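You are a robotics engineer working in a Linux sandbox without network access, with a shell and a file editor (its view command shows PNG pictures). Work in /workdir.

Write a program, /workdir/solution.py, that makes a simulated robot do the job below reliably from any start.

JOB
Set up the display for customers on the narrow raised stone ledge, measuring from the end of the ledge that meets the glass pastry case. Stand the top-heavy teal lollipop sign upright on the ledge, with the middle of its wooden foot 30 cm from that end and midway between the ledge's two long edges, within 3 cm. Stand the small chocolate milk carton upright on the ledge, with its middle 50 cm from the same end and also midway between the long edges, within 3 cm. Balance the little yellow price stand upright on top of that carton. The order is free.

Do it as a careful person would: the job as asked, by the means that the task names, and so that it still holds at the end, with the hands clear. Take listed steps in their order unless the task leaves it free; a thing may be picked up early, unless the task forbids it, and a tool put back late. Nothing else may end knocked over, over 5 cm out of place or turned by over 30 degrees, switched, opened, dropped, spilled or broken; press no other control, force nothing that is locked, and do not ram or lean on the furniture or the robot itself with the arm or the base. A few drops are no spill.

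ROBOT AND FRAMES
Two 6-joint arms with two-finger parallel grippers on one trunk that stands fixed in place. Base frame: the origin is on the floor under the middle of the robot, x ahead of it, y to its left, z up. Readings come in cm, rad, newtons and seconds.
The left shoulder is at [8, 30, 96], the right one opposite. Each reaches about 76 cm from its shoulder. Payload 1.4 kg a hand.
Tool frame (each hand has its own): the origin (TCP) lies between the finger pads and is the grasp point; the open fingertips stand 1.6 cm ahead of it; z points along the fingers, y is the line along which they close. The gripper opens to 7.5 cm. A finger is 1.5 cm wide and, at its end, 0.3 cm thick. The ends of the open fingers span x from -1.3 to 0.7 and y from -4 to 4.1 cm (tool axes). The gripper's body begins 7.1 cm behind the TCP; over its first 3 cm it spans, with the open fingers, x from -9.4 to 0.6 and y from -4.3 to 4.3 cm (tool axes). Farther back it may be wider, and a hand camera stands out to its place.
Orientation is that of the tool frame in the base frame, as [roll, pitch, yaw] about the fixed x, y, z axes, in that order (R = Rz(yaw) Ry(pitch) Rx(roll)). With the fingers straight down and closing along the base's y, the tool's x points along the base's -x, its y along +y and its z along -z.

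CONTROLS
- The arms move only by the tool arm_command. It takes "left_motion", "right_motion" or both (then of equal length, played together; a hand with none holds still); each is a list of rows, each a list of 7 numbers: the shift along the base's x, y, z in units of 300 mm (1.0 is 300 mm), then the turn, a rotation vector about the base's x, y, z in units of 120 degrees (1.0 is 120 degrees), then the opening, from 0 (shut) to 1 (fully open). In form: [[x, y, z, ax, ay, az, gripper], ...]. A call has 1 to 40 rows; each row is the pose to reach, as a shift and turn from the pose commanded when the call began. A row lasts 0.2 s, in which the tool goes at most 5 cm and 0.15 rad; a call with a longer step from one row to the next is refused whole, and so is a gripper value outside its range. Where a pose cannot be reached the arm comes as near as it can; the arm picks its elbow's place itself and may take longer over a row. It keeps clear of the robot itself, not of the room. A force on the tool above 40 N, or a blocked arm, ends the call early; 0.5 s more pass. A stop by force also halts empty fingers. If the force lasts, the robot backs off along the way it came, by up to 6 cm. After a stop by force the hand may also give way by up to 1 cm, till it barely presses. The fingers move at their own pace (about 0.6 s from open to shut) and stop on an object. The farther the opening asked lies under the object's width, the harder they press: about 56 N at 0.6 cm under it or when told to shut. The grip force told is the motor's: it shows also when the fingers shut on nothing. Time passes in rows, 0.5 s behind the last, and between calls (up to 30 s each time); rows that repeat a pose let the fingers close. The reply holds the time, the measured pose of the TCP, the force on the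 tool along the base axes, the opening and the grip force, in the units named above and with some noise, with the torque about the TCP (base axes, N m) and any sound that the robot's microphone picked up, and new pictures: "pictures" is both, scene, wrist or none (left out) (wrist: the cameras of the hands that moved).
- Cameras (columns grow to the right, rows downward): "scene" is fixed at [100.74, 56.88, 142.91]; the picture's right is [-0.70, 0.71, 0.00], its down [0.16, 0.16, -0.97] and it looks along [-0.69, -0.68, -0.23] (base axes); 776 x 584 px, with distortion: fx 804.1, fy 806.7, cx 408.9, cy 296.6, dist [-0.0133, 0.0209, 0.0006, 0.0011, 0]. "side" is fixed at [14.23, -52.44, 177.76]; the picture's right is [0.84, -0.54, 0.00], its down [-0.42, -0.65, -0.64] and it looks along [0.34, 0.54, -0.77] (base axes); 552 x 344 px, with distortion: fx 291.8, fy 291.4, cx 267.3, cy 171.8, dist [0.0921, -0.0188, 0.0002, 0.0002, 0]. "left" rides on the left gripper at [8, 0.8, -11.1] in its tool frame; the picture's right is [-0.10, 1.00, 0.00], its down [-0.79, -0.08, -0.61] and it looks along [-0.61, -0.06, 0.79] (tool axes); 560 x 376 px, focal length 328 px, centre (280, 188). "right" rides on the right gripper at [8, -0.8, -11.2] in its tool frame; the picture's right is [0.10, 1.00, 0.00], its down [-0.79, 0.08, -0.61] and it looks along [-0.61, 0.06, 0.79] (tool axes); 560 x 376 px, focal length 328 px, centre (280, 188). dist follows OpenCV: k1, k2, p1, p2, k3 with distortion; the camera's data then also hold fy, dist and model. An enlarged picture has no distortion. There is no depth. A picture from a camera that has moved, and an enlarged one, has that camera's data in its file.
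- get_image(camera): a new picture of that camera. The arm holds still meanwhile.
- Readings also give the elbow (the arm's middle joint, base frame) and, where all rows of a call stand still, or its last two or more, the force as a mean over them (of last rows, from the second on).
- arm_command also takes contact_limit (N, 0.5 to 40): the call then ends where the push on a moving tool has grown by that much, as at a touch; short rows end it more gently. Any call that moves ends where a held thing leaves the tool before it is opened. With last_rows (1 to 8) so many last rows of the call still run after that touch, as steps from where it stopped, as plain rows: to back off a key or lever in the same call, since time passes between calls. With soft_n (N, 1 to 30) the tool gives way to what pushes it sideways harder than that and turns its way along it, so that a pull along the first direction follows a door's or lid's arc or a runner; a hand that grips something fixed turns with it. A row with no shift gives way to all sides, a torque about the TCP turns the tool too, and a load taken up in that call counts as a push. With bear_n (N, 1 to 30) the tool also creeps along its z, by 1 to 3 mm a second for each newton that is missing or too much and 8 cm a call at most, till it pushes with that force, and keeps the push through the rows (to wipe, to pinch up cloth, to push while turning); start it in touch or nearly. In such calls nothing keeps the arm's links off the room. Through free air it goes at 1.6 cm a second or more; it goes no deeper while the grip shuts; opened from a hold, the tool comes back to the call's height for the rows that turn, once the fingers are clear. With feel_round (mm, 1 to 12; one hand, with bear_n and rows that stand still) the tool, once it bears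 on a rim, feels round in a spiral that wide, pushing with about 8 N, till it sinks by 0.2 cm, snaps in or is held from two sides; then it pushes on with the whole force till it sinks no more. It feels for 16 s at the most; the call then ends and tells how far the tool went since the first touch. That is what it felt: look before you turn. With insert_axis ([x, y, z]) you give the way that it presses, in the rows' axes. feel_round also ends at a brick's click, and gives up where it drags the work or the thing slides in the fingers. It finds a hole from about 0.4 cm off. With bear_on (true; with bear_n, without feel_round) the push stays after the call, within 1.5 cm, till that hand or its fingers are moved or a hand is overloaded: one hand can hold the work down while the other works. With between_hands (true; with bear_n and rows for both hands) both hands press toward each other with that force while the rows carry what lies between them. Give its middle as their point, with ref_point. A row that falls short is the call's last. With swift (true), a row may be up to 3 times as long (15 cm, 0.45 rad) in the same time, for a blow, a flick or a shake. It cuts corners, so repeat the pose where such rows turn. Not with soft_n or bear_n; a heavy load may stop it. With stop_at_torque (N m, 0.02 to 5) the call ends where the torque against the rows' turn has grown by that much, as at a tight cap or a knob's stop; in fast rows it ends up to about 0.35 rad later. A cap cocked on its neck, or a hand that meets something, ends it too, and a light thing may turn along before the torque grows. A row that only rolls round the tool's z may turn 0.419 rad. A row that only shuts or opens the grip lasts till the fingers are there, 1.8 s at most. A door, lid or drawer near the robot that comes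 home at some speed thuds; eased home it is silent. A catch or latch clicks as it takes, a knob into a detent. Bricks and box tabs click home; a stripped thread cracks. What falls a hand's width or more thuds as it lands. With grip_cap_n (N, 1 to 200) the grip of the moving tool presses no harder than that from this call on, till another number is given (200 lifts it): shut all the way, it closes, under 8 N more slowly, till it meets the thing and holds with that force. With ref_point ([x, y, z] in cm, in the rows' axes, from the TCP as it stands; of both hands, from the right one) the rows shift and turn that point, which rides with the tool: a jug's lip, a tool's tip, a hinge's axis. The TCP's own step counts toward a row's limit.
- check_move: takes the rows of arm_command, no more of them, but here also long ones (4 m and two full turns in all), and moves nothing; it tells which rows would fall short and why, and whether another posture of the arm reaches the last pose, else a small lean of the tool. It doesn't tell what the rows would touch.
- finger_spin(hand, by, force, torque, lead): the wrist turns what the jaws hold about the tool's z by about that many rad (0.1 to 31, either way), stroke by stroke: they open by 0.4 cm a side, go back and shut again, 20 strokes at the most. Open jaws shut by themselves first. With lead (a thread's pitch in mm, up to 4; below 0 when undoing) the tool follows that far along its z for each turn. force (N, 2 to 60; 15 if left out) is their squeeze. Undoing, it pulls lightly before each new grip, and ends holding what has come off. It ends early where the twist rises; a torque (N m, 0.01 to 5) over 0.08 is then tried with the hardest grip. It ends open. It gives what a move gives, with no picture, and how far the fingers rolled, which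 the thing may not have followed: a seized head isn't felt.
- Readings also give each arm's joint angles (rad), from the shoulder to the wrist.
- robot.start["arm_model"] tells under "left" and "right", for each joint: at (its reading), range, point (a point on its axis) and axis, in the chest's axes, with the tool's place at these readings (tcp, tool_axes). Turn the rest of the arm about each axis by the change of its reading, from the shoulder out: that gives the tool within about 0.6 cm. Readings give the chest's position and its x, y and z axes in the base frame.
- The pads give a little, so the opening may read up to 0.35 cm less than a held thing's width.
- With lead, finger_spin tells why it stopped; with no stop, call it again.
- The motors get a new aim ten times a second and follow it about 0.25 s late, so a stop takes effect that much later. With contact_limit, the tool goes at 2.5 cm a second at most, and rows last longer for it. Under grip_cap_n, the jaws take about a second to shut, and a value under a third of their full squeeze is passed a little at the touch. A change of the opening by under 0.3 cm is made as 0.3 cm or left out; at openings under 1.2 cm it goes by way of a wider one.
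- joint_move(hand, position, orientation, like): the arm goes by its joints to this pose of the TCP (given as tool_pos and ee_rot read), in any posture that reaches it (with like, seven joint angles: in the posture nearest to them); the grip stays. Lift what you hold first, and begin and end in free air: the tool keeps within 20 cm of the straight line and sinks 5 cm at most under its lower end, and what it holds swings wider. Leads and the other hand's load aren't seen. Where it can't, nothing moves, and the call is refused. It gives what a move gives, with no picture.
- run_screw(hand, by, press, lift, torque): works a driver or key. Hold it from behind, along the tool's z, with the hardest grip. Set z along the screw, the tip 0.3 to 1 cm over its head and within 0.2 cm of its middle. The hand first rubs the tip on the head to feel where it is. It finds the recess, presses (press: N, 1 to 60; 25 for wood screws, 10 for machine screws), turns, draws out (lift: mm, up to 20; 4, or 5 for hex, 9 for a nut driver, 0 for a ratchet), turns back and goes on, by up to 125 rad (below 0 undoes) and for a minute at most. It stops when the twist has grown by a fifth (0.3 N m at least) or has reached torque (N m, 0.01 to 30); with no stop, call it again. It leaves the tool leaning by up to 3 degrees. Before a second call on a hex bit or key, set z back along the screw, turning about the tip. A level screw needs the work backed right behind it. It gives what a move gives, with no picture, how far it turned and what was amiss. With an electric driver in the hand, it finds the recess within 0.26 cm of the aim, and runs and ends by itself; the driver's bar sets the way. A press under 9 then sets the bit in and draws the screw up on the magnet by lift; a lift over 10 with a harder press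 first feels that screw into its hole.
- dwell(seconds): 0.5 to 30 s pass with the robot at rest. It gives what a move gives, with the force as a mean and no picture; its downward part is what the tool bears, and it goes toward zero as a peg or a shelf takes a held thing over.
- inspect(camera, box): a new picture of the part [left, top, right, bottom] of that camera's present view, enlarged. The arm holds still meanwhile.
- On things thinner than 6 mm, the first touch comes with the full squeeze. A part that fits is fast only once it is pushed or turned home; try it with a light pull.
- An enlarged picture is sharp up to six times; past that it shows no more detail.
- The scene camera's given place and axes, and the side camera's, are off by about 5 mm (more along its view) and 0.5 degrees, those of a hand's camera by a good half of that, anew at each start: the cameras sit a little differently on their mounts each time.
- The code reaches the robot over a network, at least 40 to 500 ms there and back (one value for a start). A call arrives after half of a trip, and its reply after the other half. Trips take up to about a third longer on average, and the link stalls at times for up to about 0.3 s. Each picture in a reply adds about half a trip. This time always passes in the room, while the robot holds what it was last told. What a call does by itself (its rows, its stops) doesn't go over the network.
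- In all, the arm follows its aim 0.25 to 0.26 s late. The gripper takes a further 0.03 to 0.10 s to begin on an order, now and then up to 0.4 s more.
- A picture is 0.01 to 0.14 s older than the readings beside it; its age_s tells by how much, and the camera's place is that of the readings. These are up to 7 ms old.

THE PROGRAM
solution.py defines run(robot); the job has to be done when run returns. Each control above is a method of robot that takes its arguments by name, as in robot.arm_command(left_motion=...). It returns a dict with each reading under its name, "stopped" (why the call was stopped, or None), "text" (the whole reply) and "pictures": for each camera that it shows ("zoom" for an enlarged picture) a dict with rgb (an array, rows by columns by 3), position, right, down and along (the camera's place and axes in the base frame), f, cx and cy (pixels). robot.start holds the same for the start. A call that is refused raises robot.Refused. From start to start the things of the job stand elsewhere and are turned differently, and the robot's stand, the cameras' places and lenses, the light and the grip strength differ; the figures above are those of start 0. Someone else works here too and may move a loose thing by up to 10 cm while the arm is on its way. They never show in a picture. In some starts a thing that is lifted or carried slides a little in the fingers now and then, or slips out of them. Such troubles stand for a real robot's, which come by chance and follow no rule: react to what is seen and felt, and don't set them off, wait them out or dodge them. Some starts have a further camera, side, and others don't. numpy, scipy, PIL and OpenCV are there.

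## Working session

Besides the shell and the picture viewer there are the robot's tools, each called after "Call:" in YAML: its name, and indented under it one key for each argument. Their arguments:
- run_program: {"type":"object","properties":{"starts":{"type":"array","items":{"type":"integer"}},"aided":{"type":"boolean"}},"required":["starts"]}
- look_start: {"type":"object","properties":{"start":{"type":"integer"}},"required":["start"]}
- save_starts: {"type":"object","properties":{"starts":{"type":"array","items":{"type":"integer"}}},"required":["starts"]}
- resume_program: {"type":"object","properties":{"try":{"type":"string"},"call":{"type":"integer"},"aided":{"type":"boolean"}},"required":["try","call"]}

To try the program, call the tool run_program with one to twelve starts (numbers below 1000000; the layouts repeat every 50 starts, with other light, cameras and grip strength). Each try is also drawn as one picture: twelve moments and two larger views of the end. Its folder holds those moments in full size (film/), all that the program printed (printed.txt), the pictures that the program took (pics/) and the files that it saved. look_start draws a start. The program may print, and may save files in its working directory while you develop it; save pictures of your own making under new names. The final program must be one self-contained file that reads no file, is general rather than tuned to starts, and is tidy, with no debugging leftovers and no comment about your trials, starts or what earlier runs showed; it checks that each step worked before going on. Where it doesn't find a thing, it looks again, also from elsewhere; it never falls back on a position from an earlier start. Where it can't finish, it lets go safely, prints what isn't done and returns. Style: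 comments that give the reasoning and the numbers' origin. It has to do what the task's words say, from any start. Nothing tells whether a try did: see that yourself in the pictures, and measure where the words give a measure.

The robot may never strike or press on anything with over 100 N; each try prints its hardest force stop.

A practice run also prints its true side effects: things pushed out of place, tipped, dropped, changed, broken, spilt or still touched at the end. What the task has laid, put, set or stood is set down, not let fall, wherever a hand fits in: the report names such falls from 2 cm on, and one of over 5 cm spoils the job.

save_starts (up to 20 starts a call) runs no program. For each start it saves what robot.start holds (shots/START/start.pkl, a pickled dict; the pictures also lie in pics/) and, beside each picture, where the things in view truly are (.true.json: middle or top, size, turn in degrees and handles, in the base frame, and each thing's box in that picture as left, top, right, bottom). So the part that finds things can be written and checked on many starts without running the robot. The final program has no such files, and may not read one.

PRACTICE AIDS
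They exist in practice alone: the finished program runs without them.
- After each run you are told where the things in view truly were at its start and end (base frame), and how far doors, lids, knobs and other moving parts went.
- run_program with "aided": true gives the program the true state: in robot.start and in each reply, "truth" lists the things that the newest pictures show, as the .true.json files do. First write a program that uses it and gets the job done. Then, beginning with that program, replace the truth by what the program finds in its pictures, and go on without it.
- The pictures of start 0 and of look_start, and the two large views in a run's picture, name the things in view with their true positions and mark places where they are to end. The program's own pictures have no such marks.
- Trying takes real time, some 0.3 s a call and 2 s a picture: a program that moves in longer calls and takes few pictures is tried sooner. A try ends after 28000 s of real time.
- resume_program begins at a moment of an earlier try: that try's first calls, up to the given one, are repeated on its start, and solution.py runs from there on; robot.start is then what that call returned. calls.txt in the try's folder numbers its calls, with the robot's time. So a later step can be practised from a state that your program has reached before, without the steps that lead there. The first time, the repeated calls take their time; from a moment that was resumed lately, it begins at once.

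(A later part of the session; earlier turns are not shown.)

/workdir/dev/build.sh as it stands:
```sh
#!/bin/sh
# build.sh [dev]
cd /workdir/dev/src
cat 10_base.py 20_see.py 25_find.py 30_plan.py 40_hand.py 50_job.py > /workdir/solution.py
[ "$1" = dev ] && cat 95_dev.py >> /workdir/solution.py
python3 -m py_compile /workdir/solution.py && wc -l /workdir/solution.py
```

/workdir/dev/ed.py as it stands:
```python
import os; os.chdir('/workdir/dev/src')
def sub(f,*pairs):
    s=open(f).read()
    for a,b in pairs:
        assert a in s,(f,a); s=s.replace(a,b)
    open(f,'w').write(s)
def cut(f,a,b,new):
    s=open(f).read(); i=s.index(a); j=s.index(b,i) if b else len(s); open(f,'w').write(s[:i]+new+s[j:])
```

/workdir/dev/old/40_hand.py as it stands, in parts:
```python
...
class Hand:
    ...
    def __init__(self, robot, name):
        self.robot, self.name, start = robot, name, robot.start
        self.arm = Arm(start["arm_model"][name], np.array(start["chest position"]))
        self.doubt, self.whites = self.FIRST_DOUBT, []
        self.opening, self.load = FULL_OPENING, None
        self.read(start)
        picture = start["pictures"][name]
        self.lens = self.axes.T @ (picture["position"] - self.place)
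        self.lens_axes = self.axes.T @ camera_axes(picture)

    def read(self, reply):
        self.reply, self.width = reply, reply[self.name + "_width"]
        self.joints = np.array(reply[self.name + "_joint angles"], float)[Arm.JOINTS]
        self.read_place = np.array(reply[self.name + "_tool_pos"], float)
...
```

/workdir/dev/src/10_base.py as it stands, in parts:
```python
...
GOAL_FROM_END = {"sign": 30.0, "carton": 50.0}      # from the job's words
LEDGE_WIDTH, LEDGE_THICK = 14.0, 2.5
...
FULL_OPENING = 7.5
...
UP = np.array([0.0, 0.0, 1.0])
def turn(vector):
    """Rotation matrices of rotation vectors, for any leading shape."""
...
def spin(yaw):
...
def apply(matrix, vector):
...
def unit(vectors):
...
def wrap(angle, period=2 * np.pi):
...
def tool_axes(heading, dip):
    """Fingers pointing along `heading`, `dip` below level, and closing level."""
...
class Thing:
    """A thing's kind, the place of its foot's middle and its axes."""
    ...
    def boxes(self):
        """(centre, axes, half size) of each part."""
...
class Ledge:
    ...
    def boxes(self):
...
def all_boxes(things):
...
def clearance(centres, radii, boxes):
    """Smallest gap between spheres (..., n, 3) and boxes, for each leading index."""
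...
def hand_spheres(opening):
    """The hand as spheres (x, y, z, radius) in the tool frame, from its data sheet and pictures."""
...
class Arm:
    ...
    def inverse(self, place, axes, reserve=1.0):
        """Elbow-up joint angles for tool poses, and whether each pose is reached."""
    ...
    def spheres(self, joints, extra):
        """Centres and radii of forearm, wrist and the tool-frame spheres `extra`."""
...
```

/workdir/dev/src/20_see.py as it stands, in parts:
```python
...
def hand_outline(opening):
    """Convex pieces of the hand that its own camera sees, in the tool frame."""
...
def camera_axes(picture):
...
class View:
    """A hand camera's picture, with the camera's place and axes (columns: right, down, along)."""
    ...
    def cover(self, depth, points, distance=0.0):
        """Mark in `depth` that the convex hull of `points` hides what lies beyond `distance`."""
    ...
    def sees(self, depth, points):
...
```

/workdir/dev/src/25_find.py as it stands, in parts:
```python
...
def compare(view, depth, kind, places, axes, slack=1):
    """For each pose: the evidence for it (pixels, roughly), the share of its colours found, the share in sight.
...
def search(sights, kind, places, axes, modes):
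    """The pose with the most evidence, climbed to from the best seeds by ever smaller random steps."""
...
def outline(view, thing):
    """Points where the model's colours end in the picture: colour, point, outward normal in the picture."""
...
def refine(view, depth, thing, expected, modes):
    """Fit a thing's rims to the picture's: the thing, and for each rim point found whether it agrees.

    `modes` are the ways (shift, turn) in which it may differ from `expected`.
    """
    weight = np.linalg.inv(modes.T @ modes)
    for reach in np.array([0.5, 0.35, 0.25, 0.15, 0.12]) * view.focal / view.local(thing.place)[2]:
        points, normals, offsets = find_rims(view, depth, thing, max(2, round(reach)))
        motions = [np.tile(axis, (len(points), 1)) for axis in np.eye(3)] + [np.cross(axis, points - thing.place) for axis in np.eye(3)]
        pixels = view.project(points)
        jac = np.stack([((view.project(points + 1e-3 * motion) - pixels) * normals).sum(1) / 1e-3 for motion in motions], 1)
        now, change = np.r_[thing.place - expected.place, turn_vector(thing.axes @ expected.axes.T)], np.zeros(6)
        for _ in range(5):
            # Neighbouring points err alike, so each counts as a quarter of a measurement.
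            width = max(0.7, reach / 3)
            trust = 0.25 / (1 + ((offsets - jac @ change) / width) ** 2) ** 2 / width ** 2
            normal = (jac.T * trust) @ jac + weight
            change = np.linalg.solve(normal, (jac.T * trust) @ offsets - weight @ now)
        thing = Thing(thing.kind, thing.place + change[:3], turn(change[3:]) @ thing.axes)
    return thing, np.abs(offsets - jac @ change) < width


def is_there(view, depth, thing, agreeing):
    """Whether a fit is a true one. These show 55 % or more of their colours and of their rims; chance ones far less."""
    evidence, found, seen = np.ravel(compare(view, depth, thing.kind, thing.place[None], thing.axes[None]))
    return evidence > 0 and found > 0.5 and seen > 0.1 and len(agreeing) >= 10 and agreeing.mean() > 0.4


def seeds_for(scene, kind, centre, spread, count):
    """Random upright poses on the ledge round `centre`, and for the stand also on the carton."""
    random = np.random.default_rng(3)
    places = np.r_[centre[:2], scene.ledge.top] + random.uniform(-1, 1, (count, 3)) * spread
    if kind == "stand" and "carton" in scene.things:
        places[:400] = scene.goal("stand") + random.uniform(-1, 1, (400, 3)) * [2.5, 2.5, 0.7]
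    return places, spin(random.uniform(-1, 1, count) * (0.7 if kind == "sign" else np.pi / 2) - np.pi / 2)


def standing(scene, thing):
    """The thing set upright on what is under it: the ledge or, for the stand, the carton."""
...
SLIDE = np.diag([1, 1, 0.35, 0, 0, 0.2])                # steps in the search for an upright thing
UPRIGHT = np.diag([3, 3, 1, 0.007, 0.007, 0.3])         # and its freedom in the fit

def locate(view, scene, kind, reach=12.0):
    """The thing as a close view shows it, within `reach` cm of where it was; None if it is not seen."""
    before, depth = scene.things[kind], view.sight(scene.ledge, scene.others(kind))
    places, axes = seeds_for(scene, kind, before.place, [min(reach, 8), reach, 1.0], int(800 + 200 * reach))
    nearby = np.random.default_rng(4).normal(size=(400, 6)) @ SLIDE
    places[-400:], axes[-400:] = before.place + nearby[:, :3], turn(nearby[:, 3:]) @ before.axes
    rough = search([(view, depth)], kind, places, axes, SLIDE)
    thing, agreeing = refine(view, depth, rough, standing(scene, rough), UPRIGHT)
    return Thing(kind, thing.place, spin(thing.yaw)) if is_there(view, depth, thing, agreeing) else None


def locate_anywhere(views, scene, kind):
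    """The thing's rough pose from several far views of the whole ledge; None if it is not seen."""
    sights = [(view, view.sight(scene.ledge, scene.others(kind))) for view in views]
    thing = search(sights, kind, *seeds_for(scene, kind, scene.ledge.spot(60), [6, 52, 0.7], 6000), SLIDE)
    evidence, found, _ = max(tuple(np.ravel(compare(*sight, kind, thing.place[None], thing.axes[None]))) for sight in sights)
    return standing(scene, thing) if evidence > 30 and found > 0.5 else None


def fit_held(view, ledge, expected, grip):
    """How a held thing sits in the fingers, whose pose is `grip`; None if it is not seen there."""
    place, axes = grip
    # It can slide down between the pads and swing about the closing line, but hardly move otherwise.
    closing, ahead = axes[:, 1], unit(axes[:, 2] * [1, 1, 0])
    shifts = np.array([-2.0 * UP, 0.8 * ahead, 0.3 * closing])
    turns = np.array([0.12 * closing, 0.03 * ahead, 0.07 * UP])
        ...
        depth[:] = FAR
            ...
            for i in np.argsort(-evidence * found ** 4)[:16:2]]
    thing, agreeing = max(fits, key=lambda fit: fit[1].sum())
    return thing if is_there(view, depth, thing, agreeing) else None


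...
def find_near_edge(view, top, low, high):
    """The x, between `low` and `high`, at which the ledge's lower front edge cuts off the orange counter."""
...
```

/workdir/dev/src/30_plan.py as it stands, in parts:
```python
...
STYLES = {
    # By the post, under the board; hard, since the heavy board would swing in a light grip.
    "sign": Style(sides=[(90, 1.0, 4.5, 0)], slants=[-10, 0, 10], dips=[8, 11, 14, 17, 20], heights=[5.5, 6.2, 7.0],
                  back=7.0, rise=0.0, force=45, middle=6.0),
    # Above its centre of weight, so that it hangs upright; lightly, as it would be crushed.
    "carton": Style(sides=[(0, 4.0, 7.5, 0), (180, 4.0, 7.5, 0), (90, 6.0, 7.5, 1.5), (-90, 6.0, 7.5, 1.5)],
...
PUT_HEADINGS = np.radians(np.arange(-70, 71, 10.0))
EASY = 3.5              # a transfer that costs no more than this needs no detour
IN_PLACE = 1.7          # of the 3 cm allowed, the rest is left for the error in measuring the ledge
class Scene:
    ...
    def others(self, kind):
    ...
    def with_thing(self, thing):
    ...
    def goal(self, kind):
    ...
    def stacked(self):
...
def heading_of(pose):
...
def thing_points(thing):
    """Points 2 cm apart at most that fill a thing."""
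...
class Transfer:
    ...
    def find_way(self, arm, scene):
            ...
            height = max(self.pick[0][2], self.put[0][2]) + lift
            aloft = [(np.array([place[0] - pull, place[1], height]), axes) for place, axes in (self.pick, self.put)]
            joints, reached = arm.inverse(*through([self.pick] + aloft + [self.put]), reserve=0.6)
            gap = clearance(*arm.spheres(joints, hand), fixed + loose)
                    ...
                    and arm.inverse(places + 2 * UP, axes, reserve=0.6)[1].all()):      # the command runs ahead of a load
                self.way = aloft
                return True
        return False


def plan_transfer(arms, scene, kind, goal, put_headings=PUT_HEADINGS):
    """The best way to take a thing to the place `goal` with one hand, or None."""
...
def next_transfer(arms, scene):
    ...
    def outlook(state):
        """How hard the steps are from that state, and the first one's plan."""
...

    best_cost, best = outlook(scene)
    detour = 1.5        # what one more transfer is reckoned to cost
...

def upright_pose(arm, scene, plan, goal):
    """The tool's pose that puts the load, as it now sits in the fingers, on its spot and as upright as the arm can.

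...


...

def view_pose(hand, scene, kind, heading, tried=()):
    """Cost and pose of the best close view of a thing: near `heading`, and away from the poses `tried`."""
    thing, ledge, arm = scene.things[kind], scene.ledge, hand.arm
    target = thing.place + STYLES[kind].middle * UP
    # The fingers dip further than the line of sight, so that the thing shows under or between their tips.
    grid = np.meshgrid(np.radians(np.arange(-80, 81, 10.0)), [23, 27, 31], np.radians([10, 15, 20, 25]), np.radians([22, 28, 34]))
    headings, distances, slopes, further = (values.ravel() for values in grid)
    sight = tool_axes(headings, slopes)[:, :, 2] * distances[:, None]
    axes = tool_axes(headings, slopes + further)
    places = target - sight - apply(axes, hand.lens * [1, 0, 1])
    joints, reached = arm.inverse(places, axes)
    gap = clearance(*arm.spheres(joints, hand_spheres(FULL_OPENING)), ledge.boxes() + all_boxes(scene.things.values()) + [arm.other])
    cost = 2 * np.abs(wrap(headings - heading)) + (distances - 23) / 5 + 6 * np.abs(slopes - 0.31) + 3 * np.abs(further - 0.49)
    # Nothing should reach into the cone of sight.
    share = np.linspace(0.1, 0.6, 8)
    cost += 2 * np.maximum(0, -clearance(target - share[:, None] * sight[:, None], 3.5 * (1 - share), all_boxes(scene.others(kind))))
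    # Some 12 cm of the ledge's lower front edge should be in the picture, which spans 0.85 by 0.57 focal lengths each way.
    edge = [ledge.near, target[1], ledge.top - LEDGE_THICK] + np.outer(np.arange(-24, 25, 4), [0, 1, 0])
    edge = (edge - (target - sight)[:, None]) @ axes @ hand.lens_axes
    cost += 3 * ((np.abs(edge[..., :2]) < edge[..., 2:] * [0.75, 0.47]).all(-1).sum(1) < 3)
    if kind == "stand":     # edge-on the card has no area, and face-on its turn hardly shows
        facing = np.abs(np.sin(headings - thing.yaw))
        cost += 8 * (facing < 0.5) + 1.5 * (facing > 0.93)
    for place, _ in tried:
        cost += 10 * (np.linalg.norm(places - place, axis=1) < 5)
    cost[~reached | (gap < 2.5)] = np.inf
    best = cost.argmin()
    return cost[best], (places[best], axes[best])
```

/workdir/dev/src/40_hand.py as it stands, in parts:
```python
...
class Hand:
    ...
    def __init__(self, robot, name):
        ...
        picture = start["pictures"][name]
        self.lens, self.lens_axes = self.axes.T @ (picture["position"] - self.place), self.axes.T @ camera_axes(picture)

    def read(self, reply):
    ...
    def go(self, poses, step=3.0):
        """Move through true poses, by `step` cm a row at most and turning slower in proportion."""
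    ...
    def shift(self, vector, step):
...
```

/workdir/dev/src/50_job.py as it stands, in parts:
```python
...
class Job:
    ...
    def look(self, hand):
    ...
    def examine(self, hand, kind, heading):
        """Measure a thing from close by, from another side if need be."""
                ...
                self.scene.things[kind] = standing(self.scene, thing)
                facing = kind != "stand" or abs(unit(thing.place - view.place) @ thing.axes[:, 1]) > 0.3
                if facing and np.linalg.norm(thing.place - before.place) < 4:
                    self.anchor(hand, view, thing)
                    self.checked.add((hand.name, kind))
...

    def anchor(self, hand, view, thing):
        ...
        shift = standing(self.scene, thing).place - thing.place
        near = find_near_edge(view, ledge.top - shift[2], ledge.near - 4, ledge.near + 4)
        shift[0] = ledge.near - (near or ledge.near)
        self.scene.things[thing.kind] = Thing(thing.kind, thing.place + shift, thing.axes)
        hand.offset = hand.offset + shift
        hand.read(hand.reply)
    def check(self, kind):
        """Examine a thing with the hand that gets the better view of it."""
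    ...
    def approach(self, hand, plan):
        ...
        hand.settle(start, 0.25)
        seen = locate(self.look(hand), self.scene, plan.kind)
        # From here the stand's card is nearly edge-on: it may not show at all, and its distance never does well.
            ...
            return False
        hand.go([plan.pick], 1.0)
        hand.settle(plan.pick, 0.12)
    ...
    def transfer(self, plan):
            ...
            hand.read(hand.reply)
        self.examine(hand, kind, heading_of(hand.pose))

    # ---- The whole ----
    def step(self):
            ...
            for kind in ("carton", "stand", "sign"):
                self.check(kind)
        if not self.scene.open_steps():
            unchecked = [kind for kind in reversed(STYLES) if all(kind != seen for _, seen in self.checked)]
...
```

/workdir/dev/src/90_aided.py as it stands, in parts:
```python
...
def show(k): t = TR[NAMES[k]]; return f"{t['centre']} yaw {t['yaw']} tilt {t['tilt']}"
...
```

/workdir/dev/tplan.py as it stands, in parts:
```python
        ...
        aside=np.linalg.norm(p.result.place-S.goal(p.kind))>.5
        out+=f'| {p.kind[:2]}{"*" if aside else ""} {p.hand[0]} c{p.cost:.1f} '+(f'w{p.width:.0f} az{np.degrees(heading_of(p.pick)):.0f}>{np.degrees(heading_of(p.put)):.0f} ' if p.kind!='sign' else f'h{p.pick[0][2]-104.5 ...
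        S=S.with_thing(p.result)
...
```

```bash
cd /workdir/dev; cat > e3.py <<'E'
from ed import *
f='25_find.py'
sub(f,('''the thing, and for each rim point found whether it agrees.
''','''the thing, and the share of its outline in sight that agrees.
'''),("    return thing, np.abs(offsets - jac @ change) < width\n",
'''    in_sight = view.sees(depth, outline(view, thing)[1]).sum()
    return thing, (np.abs(offsets - jac @ change) < width).sum() / max(in_sight, 35)     # a few points prove nothing
'''))
cut(f,"def is_there","def seeds_for",'''def is_there(view, depth, thing, match):
    """Whether a fit is a true one. These show over half of their colours and 45 % of their rims; chance ones under 30 %."""
    evidence, found, seen = np.ravel(compare(view, depth, thing.kind, thing.place[None], thing.axes[None]))
    return evidence > 0 and found > 0.5 and seen > 0.1 and match > 0.35


def edge_on(view, thing):
    """Whether the stand's card is seen so nearly along its length that its distance does not show."""
    return thing.kind == "stand" and abs(unit(thing.place - view.place) @ thing.axes[:, 1]) < 0.3


''')
cut(f,"def locate(view","def locate_anywhere",'''def locate(view, scene, kind, reach=12.0):
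    """The thing as a close view shows it, within `reach` cm of where it was; None if it is not seen."""
    before, depth = scene.things[kind], view.sight(scene.ledge, scene.others(kind))

    def fit(places, axes):
        rough = search([(view, depth)], kind, places, axes, SLIDE)
        thing, match = refine(view, depth, rough, standing(scene, rough), UPRIGHT)
        return (Thing(kind, thing.place, spin(thing.yaw)), match) if is_there(view, depth, thing, match) else (None, 0)

    # Shelves behind share the things' colours, so a place further off has to fit clearly better than the old one.
    nearby = np.random.default_rng(4).normal(size=(400, 6)) @ SLIDE
    thing, match = fit(before.place + nearby[:, :3], turn(nearby[:, 3:]) @ before.axes)
    if match < 0.75:
        other, other_match = fit(*seeds_for(scene, kind, before.place, [min(reach, 8), reach, 1.0], int(600 + 200 * reach)))
        if other_match > match + 0.1 and not edge_on(view, other):
            return other
    return thing


''')
sub(f,('''    thing, agreeing = max(fits, key=lambda fit: fit[1].sum())
    return thing if is_there(view, depth, thing, agreeing) else None''','''    thing, match = max(fits, key=lambda fit: fit[1])
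    return thing if is_there(view, depth, thing, match) else None'''))
f='40_hand.py'
sub(f,('''        self.lens, self.lens_axes = self.axes.T @ (picture["position"] - self.place), self.axes.T @ camera_axes(picture)
''','''        self.lens = self.axes.T @ (picture["position"] - self.place)
        # What the camera can see past the open fingers, in the tool frame.
        self.field = View(picture, self.lens, self.axes.T @ camera_axes(picture))
        for piece in hand_outline(FULL_OPENING):
            self.field.cover(self.field.depth, piece)
'''))
f='30_plan.py'
cut(f,"def view_pose",None,'''def view_pose(hand, scene, kind, heading, tried=()):
    """Cost and pose of the best close view of a thing: near `heading`, and away from the poses `tried`."""
    thing, ledge, arm = scene.things[kind], scene.ledge, hand.arm
    target = thing.place + STYLES[kind].middle * UP
    # The line of sight has a heading, a length and a slope. The fingers dip further, so that the thing
    # shows under or between their tips, and may point aside where the arm cannot turn any more.
    grid = np.meshgrid(np.radians(np.arange(-80, 81, 10.0)), [23, 27, 31], np.radians([4, 11, 18, 25]),
                       np.radians([21, 27, 33]), np.radians([-18, 0, 18]))
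    headings, distances, slopes, further, aside = (values.ravel() for values in grid)
    sight = tool_axes(headings, slopes)[:, :, 2] * distances[:, None]
    axes = tool_axes(headings + aside, slopes + further)
    places = target - sight - apply(axes, hand.lens * [1, 0, 1])
    joints, reached = arm.inverse(places, axes)
    gap = clearance(*arm.spheres(joints, hand_spheres(FULL_OPENING)), ledge.boxes() + all_boxes(scene.things.values()) + [arm.other])
    cost = 2 * np.abs(wrap(headings + aside - heading)) + (distances - 23) / 5 + 6 * np.abs(slopes - 0.31) + 4 * np.abs(aside)

    def shown(points):
        return hand.field.sees(hand.field.depth, (points - places[:, None]) @ axes)

    # The picture should hold the thing's lowest 9 cm and some 15 cm of the ledge's lower front edge.
    points = thing_points(thing)
    cost += 12 * (1 - shown(points[points[:, 2] < thing.place[2] + 9]).mean(1))
    edge = [ledge.near, target[1], ledge.top - LEDGE_THICK] + np.outer(np.arange(-24, 25, 4), [0, 1, 0])
    cost += 2.5 * (shown(edge + [-2, 0, 0]).sum(1) < 4)
    # Nothing else should reach into the cone of sight.
    share = np.linspace(0.1, 0.6, 8)
    cost += 2 * np.maximum(0, -clearance(target - share[:, None] * sight[:, None], 3.5 * (1 - share), all_boxes(scene.others(kind))))
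    if kind == "stand":     # edge-on the card has no area, and face-on its turn hardly shows
        facing = np.abs(np.sin(headings - thing.yaw))
        cost += 40 * np.maximum(0, 0.55 - facing) + 1.5 * (facing > 0.93)
    for place, _ in tried:
        cost += 10 * (np.linalg.norm(places - place, axis=1) < 5)
    cost[~reached | (gap < 2.5)] = np.inf
    best = cost.argmin()
    return cost[best], (places[best], axes[best])
''')
sub(f,('''            aloft = [(np.array([place[0] - pull, place[1], height]), axes) for place, axes in (self.pick, self.put)]
''','''            aloft = [(np.array([max(place[0] - pull, min(place[0], scene.ledge.near + 4)), place[1], height]), axes)
                     for place, axes in (self.pick, self.put)]      # drawn in for reach, but never off the ledge
'''),('''                self.way = aloft
''','''                self.way = aloft
                self.cost += HIGH_CARRY * (lift > 4)
'''),("EASY = 3.5 ","HIGH_CARRY = 8.0        # the cost of carrying one thing over another, where a slip would topple both\nEASY = 3.5 "))
f='50_job.py'
cut(f,"                facing = kind !=","                    self.anchor",'''                if not edge_on(view, thing) and np.linalg.norm(thing.place - before.place) < 4:
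''')
cut(f,"        near = find_near_edge(view, ledge","        self.scene.things[thing.kind]",'''        near = find_near_edge(view, ledge.top - shift[2], ledge.near - 4, ledge.near + 4)
        if near and abs(ledge.near - near) < 2.3:       # the readings are not off by more; that would be another edge
            shift[0] = ledge.near - near
''')
cut(f,"        seen = locate(self.look(hand)","        hand.go([plan.pick], 1.0)",'''        view = self.look(hand)
        seen = locate(view, self.scene, plan.kind)
        if seen:
            along, across, _ = spin(-heading_of(plan.pick)) @ (seen.place - thing.place)
            if abs(across) > 1.3 or (abs(along) > 2.0 and not edge_on(view, seen)):
                self.scene.things[plan.kind] = standing(self.scene, seen)
                return False
        elif not edge_on(view, thing):      # edge-on, the stand's card need not show at all
            return False
''')
sub(f,("        self.examine(hand, kind, heading_of(hand.pose))\n","        self.check(kind)\n"))
E
python3 e3.py; ./build.sh dev; time python3 tplan.py; python3 t15.py "[('011_start103',9),('011_start103',10),('014_start108',16),('014_start108',22),('014_start108',29),('011_start100',21),('014_start107',12),('011_start101',12)]"
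```

```text
1446 /workdir/solution.py
[-0.2  -0.64  1.7   1.32  1.43 -0.15] True 0.15266659361523743
[-0.21 -0.64  1.7   1.32  1.43 -0.15] True 0.15275003950712113
 0 | si r c0.1 h5.5 d11 up2 | st* r c5.8 w0 az72>-20 d37 up2 | ca l c0.3 w4 az-67>-40 d31 up2 | st r c0.8 w0 az-20>-20 d14 up11  20.7
 1 | si r c4.0 h5.5 d17 up2 | ca l c8.3 w4 az8>0 d24 up6 | st l c0.9 w0 az11>0 d14 up11  14.5
 2 | si r c0.1 h5.5 d11 up2 | st* l c0.9 w0 az-1>-20 d14 up2 | ca r c0.2 w4 az38>30 d17 up2 | st r c2.0 w0 az-0>30 d14 up11  19.4
 3 | si r c0.1 h5.5 d11 up2 | st* r c4.4 w0 az25>-20 d14 up2 | ca r c0.0 w4 az53>50 d31 up2 | st r c1.2 w0 az-10>-10 d14 up11  6.8
 4 | si r c0.1 h5.5 d11 up2 | st* r c1.0 w0 az22>-20 d14 up2 | ca l c1.6 w6 az-36>-40 d24 up2 | st r c1.2 w0 az-10>-10 d14 up11  22.1
 5 | si r c0.1 h5.5 d11 up2 | st* l c3.8 w0 az-66>-40 d37 up2 | st* l c0.8 w0 az-40>-40 d14 up2 | ca l c0.0 w4 az-44>-40 d31 up2 | st l c0.9 w0 az-30>-40 d14 up11  55.5
 6 | si r c0.1 h5.5 d11 up2 | st* l c0.9 w0 az3>-20 d14 up2 | ca l c1.6 w6 az-17>-20 d24 up2 | st r c2.2 w0 az0>0 d14 up11  22.8
 7 | si r c0.1 h5.5 d11 up2 | st* l c4.5 w0 az-59>-40 d37 up2 | ca l c0.1 w4 az-54>-50 d31 up2 | st l c2.3 w0 az-20>-50 d14 up11  15.1
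 8 | si r c0.1 h5.5 d11 up2 | st* l c1.8 w0 az-41>-40 d14 up2 | ca l c0.2 w4 az10>-10 d17 up2 | st r c3.6 w0 az-10>-10 d14 up11  23.7
 9 | si r c0.1 h5.5 d11 up2 | st* l c1.2 w0 az-21>-20 d14 up2 | ca l c0.0 w4 az-3>0 d31 up2 | st r c1.9 w0 az0>0 d14 up11  11.8
10 | si r c0.1 h5.5 d11 up2 | st* r c1.1 w0 az-10>-20 d14 up2 | ca l c0.3 w4 az33>-10 d17 up2 | st r c0.8 w0 az-10>-10 d14 up11  25.6
11 | si r c0.1 h5.5 d11 up2 | st* r c1.1 w0 az42>-20 d14 up2 | ca l c1.5 w6 az-30>-30 d31 up2 | st r c1.5 w0 az-10>-10 d14 up11  17.4
12 | si r c0.1 h5.5 d11 up2 | st* l c5.0 w0 az43>-30 d20 up2 | ca l c0.3 w4 az28>-10 d24 up2 | st r c1.9 w0 az-10>-10 d14 up11  25.4
13 | si r c0.1 h5.5 d11 up2 | st* r c1.1 w0 az29>-20 d14 up2 | ca l c0.1 w4 az-18>-20 d24 up2 | st r c0.9 w0 az-10>-10 d14 up11  15.7
14 | si r c0.1 h5.5 d11 up2 | st* l c5.3 w0 az-29>-40 d14 up2 | ca l c0.5 w4 az37>-40 d24 up2 | st r c2.1 w0 az-20>-30 d14 up11  25.2
15 | si r c0.1 h5.5 d11 up2 | st* r c2.5 w0 az35>-20 d14 up2 | ca l c0.1 w4 az14>-10 d31 up2 | st r c0.8 w0 az-10>-10 d14 up11  13.6
16 | si r c0.1 h5.5 d11 up2 | st* l c0.8 w0 az-27>-30 d14 up2 | ca l c1.9 w4 az-41>-40 d24 up2 | st r c0.8 w0 az-30>-20 d14 up11  26.8
17 | si r c0.1 h5.5 d11 up2 | st* r c1.4 w0 az28>-20 d14 up2 | ca l c0.0 w4 az-8>-10 d31 up2 | st r c1.0 w0 az-10>0 d14 up11  14.4
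18 | si r c0.1 h5.5 d11 up2 | st* r c1.0 w0 az19>-20 d14 up2 | ca l c1.6 w6 az-9>-10 d24 up2 | st r c2.2 w0 az0>0 d14 up11  15.1
19 | si r c0.1 h5.5 d11 up2 | st* l c0.9 w0 az-5>-20 d14 up2 | ca l c0.1 w4 az-15>-10 d24 up2 | st r c0.8 w0 az-10>-10 d14 up11  17.0
011_start103 9 (array([-0.5, -0.1,  0.1]), np.float64(2.0), array([-1. , -0.4, -0.1])) 0
011_start103 10 (array([-0.5, -0.1,  0.2]), np.float64(4.0), array([-1. , -0.4, -0.1])) 6
014_start108 16 (array([ 0.5,  0. , -3. ]), np.float64(2.0), array([-0.2,  0.1, -0.2])) 1
014_start108 22 (array([ 0.3, -0. , -4.4]), np.float64(2.0), array([-0.2,  0.1, -0.2])) 1
014_start108 29 (array([-0.3,  0. , -0.9]), np.float64(8.0), array([-0.3,  0.5,  0.1])) 8
011_start100 21 (array([ 0.3, -0.3, -2.4]), np.float64(3.0), array([0.7, 0.2, 0.1])) 3
014_start107 12 (array([-0.5, -0.1,  0.8]), np.float64(1.0), array([ 0. , -0.8,  0.4])) 1
011_start101 12 (array([-0.6,  0.1,  0.6]), np.float64(2.0), array([ 0.3, -0.2,  0.6])) 2
real	6m49.313s
user	6m34.177s
sys	0m8.919s
```

```bash
cd /workdir/dev; cat > e4.py <<'E'
from ed import *
f='30_plan.py'
cut(f,"    best_cost, best = outlook(scene)","def upright_pose",'''    def in_the_way(spot):
        """Whether a thing at `spot` would stand between the carton and its goal."""
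        low, high = sorted([scene.things["carton"].place[1], scene.goal("carton")[1]])
        return "carton" in todo and low - 5 < spot[1] < high + 5

    best_cost, best = outlook(scene)
    detour = 1.5        # what one more transfer is reckoned to cost
    for kind in ("stand", "carton") if "carton" in todo else ("stand",):
        # It may be turned where it is, or go between the sign's and the carton's goals or beyond the carton's.
        here = np.r_[scene.things[kind].place[:2], scene.ledge.top]
        spots = [scene.ledge.spot(GOAL_FROM_END["carton"] + along) + [across, 0, 0]
                 for along in (-9, 12, 17, 24, 32, 41) for across in (0, -2.5)] + [here] * (not scene.stacked())
        spots.sort(key=lambda spot: (kind == "stand" and in_the_way(spot), np.linalg.norm(spot - here)))
        for spot, heading in product(spots, np.radians([0, -30, 30] if kind == "stand" else [0])):
            if best_cost <= 2 * detour:
                return best
            aside = plan_transfer(arms, scene, kind, spot, heading + np.radians([-10.0, 0, 10]))
            cost = np.inf if aside is None else detour + max(0, aside.cost - EASY)
            if cost < best_cost - 0.5:
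                after = outlook(scene.with_thing(aside.result))[0]
                if cost + after < best_cost - 0.5:
                    best_cost, best = cost + after, aside
                    if after < 1 and cost < 3 * detour:
                        return best
    return best


''')
E
python3 e4.py; ./build.sh dev; sed -i 's/{"\*" if aside else ""}/{"*%d,%d"%(round(p.result.place[0]-L.near-7),round(p.result.place[1]-L.end)) if aside else ""}/' tplan.py; time timeout 550 python3 tplan.py
```

```text
1452 /workdir/solution.py
[-0.2  -0.64  1.7   1.32  1.43 -0.15] True 0.15266659361523743
[-0.21 -0.64  1.7   1.32  1.43 -0.15] True 0.15275003950712113
 0 | si r c0.1 h5.5 d11 up2 | st*-2,41 r c5.8 w0 az72>-10 d37 up2 | ca l c0.3 w4 az-67>-40 d31 up2 | st r c0.8 w0 az-10>-10 d14 up11  5.4
 1 | si r c4.0 h5.5 d17 up2 | ca l c8.3 w4 az8>0 d24 up6 | st l c0.9 w0 az11>0 d14 up11  15.4
 2 | si r c0.1 h5.5 d11 up2 | st*0,41 r c0.8 w0 az-1>0 d14 up2 | ca r c0.2 w4 az38>30 d17 up2 | st r c0.7 w0 az0>30 d14 up11  3.0
 3 | si r c0.1 h5.5 d11 up2 | st*0,41 r c4.2 w0 az25>10 d14 up2 | ca r c0.0 w4 az53>50 d31 up2 | st r c0.7 w0 az10>50 d14 up11  3.2
 4 | si r c0.1 h5.5 d11 up2 | st*0,41 r c0.9 w0 az22>10 d14 up2 | ca l c1.6 w6 az-36>-40 d24 up2 | st r c0.7 w0 az10>50 d14 up11  2.4
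 5 | si r c0.1 h5.5 d11 up2 | st*2,61 l c3.9 w0 az-66>-10 d37 up2 | st*0,41 l c0.8 w0 az-10>-10 d14 up2 | ca l c0.0 w4 az-44>-40 d31 up2 | st r c0.8 w0 az-10>-10 d14 up11  40.5
 6 | si r c0.1 h5.5 d11 up2 | st*0,41 r c0.8 w0 az3>0 d14 up2 | ca l c1.6 w6 az-17>-20 d24 up2 | st r c0.8 w0 az0>0 d14 up11  2.8
 7 | si r c0.1 h5.5 d11 up2 | st*0,41 l c4.5 w0 az-59>-40 d37 up2 | ca l c0.1 w4 az-54>-50 d31 up2 | st l c2.3 w0 az-20>-50 d14 up11  2.9
 8 | si r c0.1 h5.5 d11 up2 | st*0,41 r c2.3 w0 az-21>-10 d14 up2 | ca l c0.2 w4 az10>-10 d17 up2 | st r c0.5 w0 az-10>-10 d14 up11  2.6
 9 | si r c0.1 h5.5 d11 up2 | st*0,41 l c1.2 w0 az-21>-10 d14 up2 | ca l c0.0 w4 az-3>0 d31 up2 | st r c0.8 w0 az0>0 d14 up11  3.0
10 | si r c0.1 h5.5 d11 up2 | st*0,41 r c1.0 w0 az-10>-10 d14 up2 | ca l c0.3 w4 az33>-10 d17 up2 | st r c0.5 w0 az-10>-10 d14 up11  3.1
11 | si r c0.1 h5.5 d11 up2 | st*0,41 r c1.0 w0 az42>10 d14 up2 | ca l c1.5 w6 az-30>-30 d31 up2 | st r c0.8 w0 az10>50 d14 up11  4.0
12 | si r c0.1 h5.5 d11 up2 | st*0,41 r c5.3 w0 az43>10 d14 up2 | ca l c0.3 w4 az28>-10 d24 up2 | st r c0.6 w0 az10>-10 d14 up11  3.7
13 | si r c0.1 h5.5 d11 up2 | st*0,41 r c0.9 w0 az29>10 d14 up2 | ca l c0.1 w4 az-18>-20 d24 up2 | st r c0.7 w0 az10>-10 d14 up11  2.7
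14 | si r c0.1 h5.5 d11 up2 | st*0,41 l c5.3 w0 az-29>-40 d14 up2 | ca l c0.5 w4 az37>-40 d24 up2 | st r c2.1 w0 az-20>-30 d14 up11  2.9
15 | si r c0.1 h5.5 d11 up2 | st*0,41 r c2.3 w0 az35>10 d14 up2 | ca l c0.1 w4 az14>-10 d31 up2 | st r c0.6 w0 az10>-10 d14 up11  4.2
16 | si r c0.1 h5.5 d11 up2 | st*-2,41 r c1.2 w0 az-17>-10 d14 up2 | ca l c1.9 w4 az-41>-40 d24 up2 | st r c0.8 w0 az-10>-10 d14 up11  3.2
17 | si r c0.1 h5.5 d11 up2 | st*0,41 r c1.2 w0 az28>10 d14 up2 | ca l c0.0 w4 az-8>-10 d31 up2 | st r c0.6 w0 az10>0 d14 up11  4.2
18 | si r c0.1 h5.5 d11 up2 | st*0,41 r c0.9 w0 az19>10 d14 up2 | ca l c1.6 w6 az-9>-10 d24 up2 | st r c0.8 w0 az10>10 d14 up11  2.3
19 | si r c0.1 h5.5 d11 up2 | st*0,41 l c1.0 w0 az-5>-10 d14 up2 | ca l c0.1 w4 az-15>-10 d24 up2 | st r c0.5 w0 az-10>-10 d14 up11  3.6
real	1m56.190s
user	1m51.446s
sys	0m2.742s
```

Call:
run_program:
  starts: [111,112,113,114,115,116,117,118,119,108]
  aided: true

```text
start 111: the program ran to its end; ended at 304 s after 182 calls; force stops 0; side effects: none; picture: runs/015_start111/film.png
truly, at the start (base frame, cm): lollipop sign middle [52.2, -4.1, 116.9], turned -90.0 degrees; customers' ledge top [51.2, 41.2, 104.5], turned -90.0 degrees; chocolate milk carton middle [51.5, 25.0, 108.7], turned -120.0 degrees; price stand middle [50.4, 13.7, 106.1], turned 42.0 degrees; tumbler middle [65.0, 26.0, 94.6], turned -90.0 degrees; steel milk jug middle [65.5, 14.5, 95.5], turned 0.0 degrees; espresso cup middle [70.5, 36.0, 92.8], turned 10.0 degrees
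truly, at the end (base frame, cm): lollipop sign middle [50.7, -23.5, 116.9], turned -86.0 degrees; customers' ledge top [51.2, 41.2, 104.5], turned -90.0 degrees; chocolate milk carton middle [51.2, -4.2, 108.7], turned -120.0 degrees; price stand middle [50.8, -3.8, 114.6], turned 50.0 degrees
The sign, the carton and the price stand are in place.

start 112: the program ran to its end; ended at 373 s after 241 calls; force stops 0; side effects: none; picture: runs/015_start112/film.png
truly, at the start (base frame, cm): lollipop sign middle [55.3, -4.6, 116.9], turned -90.0 degrees; customers' ledge top [56.2, 41.2, 104.5], turned -90.0 degrees; chocolate milk carton middle [56.2, 32.7, 108.7], turned -152.0 degrees; price stand middle [55.9, 16.6, 106.1], turned -107.0 degrees; tumbler middle [70.0, 26.0, 94.6], turned -90.0 degrees; steel milk jug middle [70.5, 14.5, 95.5], turned 0.0 degrees; espresso cup middle [75.5, 36.0, 92.8], turned 10.0 degrees
truly, at the end (base frame, cm): lollipop sign middle [56.2, -23.9, 117.0], turned -89.0 degrees; customers' ledge top [56.2, 41.2, 104.5], turned -90.0 degrees; chocolate milk carton middle [56.1, -3.9, 108.7], turned 169.0 degrees; price stand middle [56.3, -4.5, 114.6], turned 170.0 degrees
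The sign has slid in the fingers; setting it down to take it afresh.
The sign, the carton and the price stand are in place.

start 113: the program ran to its end; ended at 241 s after 168 calls; force stops 0; side effects: none; picture: runs/015_start113/film.png
truly, at the start (base frame, cm): lollipop sign middle [58.2, -12.5, 116.9], turned -90.0 degrees; customers' ledge top [56.2, 41.2, 104.5], turned -90.0 degrees; chocolate milk carton middle [57.4, 24.1, 108.7], turned 162.0 degrees; price stand middle [57.2, 10.0, 106.1], turned 29.0 degrees; sandwich press plug middle [62.3, 48.0, 97.5], turned 90.0 degrees; tumbler middle [70.0, 26.0, 94.6], turned -90.0 degrees; steel milk jug middle [70.5, 14.5, 95.5], turned 0.0 degrees; sandwich press cord middle [67.2, 53.9, 91.0]; espresso cup middle [75.5, 36.0, 92.8], turned 10.0 degrees
truly, at the end (base frame, cm): lollipop sign middle [56.2, -23.7, 117.0], turned -83.0 degrees; customers' ledge top [56.2, 41.2, 104.5], turned -90.0 degrees; chocolate milk carton middle [56.4, -4.6, 108.7], turned 160.0 degrees; price stand middle [56.8, -4.0, 114.6], turned -10.0 degrees; sandwich press plug middle [62.3, 48.0, 97.5], turned 90.0 degrees
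The sign, the carton and the price stand are in place.

start 114: the program ran to its end; ended at 214 s after 109 calls; force stops 0; side effects: none; picture: runs/015_start114/film.png
truly, at the start (base frame, cm): lollipop sign middle [53.2, -14.2, 116.9], turned -90.0 degrees; customers' ledge top [51.2, 31.2, 104.5], turned -90.0 degrees; chocolate milk carton middle [51.9, 22.8, 108.7], turned 37.0 degrees; price stand middle [52.3, 1.2, 106.1], turned -59.0 degrees; sandwich press plug middle [57.3, 38.0, 97.5], turned 90.0 degrees; sandwich press cord middle [62.2, 43.9, 91.0]; tumbler middle [65.0, 16.0, 94.6], turned -90.0 degrees; espresso cup middle [70.5, 26.0, 92.8], turned 10.0 degrees; sugar pourer middle [63.5, -6.5, 96.7], turned -90.0 degrees
truly, at the end (base frame, cm): lollipop sign middle [51.0, -34.4, 116.9], turned -90.0 degrees; customers' ledge top [51.2, 31.2, 104.5], turned -90.0 degrees; chocolate milk carton middle [51.9, 22.8, 108.7], turned 37.0 degrees; price stand middle [52.3, 1.2, 106.1], turned -59.0 degrees; sandwich press plug middle [57.3, 38.0, 97.5], turned 90.0 degrees
Looking again: the sign is not where it was.
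Looking again: the sign is not where it was.
Looking again: the sign is not where it was.
Looking again: the sign is not where it was.
Stopped, since too many attempts failed. Not done: carton, stand.

start 115: the program ran to its end; ended at 424 s after 268 calls; force stops 0; side effects: none; picture: runs/015_start115/film.png
truly, at the start (base frame, cm): lollipop sign middle [53.6, -15.2, 116.9], turned -90.0 degrees; customers' ledge top [51.2, 41.2, 104.5], turned -90.0 degrees; chocolate milk carton middle [50.4, 19.2, 108.7], turned 14.0 degrees; price stand middle [51.7, 11.8, 106.1], turned 55.0 degrees; tumbler middle [65.0, 26.0, 94.6], turned -90.0 degrees; steel milk jug middle [65.5, 14.5, 95.5], turned 0.0 degrees; espresso cup middle [70.5, 36.0, 92.8], turned 10.0 degrees
truly, at the end (base frame, cm): lollipop sign middle [51.0, -23.5, 117.0], turned -90.0 degrees; customers' ledge top [51.2, 41.2, 104.5], turned -90.0 degrees; chocolate milk carton middle [51.4, -3.6, 108.7], turned 0.0 degrees; price stand middle [51.9, -2.9, 114.6], turned 0.0 degrees
The sign has slid in the fingers; setting it down to take it afresh.
The sign has slid in the fingers; setting it down to take it afresh.
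The carton has slid in the fingers; setting it down to take it afresh.
The sign, the carton and the price stand are in place.

start 116: the program ran to its end; ended at 374 s after 244 calls; force stops 0; side effects: none; picture: runs/015_start116/film.png
truly, at the start (base frame, cm): lollipop sign middle [55.5, -9.8, 116.9], turned -90.0 degrees; customers' ledge top [56.2, 36.2, 104.5], turned -90.0 degrees; chocolate milk carton middle [57.3, 20.5, 108.7], turned 131.0 degrees; price stand middle [54.1, 0.8, 106.1], turned 153.0 degrees; tumbler middle [70.0, 21.0, 94.6], turned -90.0 degrees; steel milk jug middle [70.5, 9.5, 95.5], turned 0.0 degrees; espresso cup middle [75.5, 31.0, 92.8], turned 10.0 degrees
truly, at the end (base frame, cm): lollipop sign middle [56.3, -28.7, 117.0], turned -90.0 degrees; customers' ledge top [56.2, 36.2, 104.5], turned -90.0 degrees; chocolate milk carton middle [56.5, -9.6, 108.7], turned 150.0 degrees; price stand middle [56.5, -10.0, 114.6], turned 160.0 degrees
The carton has slid in the fingers; setting it down to take it afresh.
The sign, the carton and the price stand are in place.

start 117: the program ran to its end; ended at 273 s after 168 calls; force stops 0; side effects: none; picture: runs/015_start117/film.png
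truly, at the start (base frame, cm): lollipop sign middle [54.6, -3.1, 116.9], turned -90.0 degrees; customers' ledge top [56.2, 46.2, 104.5], turned -90.0 degrees; chocolate milk carton middle [54.9, 22.8, 108.7], turned -8.0 degrees; price stand middle [57.0, 14.2, 106.1], turned -142.0 degrees; tumbler middle [70.0, 31.0, 94.6], turned -90.0 degrees; steel milk jug middle [70.5, 19.5, 95.5], turned 0.0 degrees; sugar pourer middle [68.5, 8.5, 96.7], turned -90.0 degrees
truly, at the end (base frame, cm): lollipop sign middle [56.3, -19.0, 117.0], turned -90.0 degrees; customers' ledge top [56.2, 46.2, 104.5], turned -90.0 degrees; chocolate milk carton middle [56.1, 0.3, 108.7], turned -9.0 degrees; price stand middle [56.4, -0.4, 114.6], turned 179.0 degrees
The sign, the carton and the price stand are in place.

start 118: the program ran to its end; ended at 253 s after 172 calls; force stops 0; side effects: none; picture: runs/015_start118/film.png
truly, at the start (base frame, cm): lollipop sign middle [53.2, -21.4, 116.9], turned -90.0 degrees; customers' ledge top [51.2, 36.2, 104.5], turned -90.0 degrees; chocolate milk carton middle [48.3, 18.5, 108.7], turned -99.0 degrees; price stand middle [50.4, -2.7, 106.1], turned 19.0 degrees; tumbler middle [65.0, 21.0, 94.6], turned -90.0 degrees; espresso cup middle [70.5, 31.0, 92.8], turned 10.0 degrees; steel milk jug middle [65.5, 9.5, 95.5], turned 0.0 degrees
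truly, at the end (base frame, cm): lollipop sign middle [51.0, -27.6, 116.9], turned -89.0 degrees; customers' ledge top [51.2, 36.2, 104.5], turned -90.0 degrees; chocolate milk carton middle [51.1, -8.2, 108.7], turned -100.0 degrees; price stand middle [51.3, -6.8, 114.6], turned 0.0 degrees
The sign, the carton and the price stand are in place.

start 119: the program ran to its end; ended at 295 s after 177 calls; force stops 0; side effects: none; picture: runs/015_start119/film.png
truly, at the start (base frame, cm): lollipop sign middle [55.0, -10.3, 116.9], turned -90.0 degrees; customers' ledge top [56.2, 41.2, 104.5], turned -90.0 degrees; chocolate milk carton middle [55.4, 21.7, 108.7], turned 165.0 degrees; price stand middle [58.0, 8.8, 106.1], turned -5.0 degrees; tumbler middle [70.0, 26.0, 94.6], turned -90.0 degrees; steel milk jug middle [70.5, 14.5, 95.5], turned 0.0 degrees; espresso cup middle [75.5, 36.0, 92.8], turned 10.0 degrees
truly, at the end (base frame, cm): lollipop sign middle [56.2, -24.1, 116.9], turned -90.0 degrees; chocolate milk carton middle [56.1, -4.3, 108.7], turned 160.0 degrees; price stand middle [56.5, -3.3, 114.6], turned -10.0 degrees
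The sign, the carton and the price stand are in place.

start 108: the program ran to its end; ended at 253 s after 182 calls; force stops 0; side effects: none; picture: runs/015_start108/film.png
truly, at the start (base frame, cm): lollipop sign middle [56.7, -17.5, 116.9], turned -90.0 degrees; customers' ledge top [56.2, 36.2, 104.5], turned -90.0 degrees; chocolate milk carton middle [55.4, 26.3, 108.7], turned -170.0 degrees; price stand middle [55.4, -0.6, 106.1], turned 139.0 degrees; tumbler middle [70.0, 21.0, 94.6], turned -90.0 degrees; steel milk jug middle [70.5, 9.5, 95.5], turned 0.0 degrees; espresso cup middle [75.5, 31.0, 92.8], turned 10.0 degrees
truly, at the end (base frame, cm): lollipop sign middle [56.3, -28.9, 116.9], turned -86.0 degrees; customers' ledge top [56.2, 36.2, 104.5], turned -90.0 degrees; chocolate milk carton middle [56.4, -10.0, 108.7], turned 179.0 degrees; price stand middle [56.6, -10.8, 114.6], turned -180.0 degrees
The sign, the carton and the price stand are in place.
```

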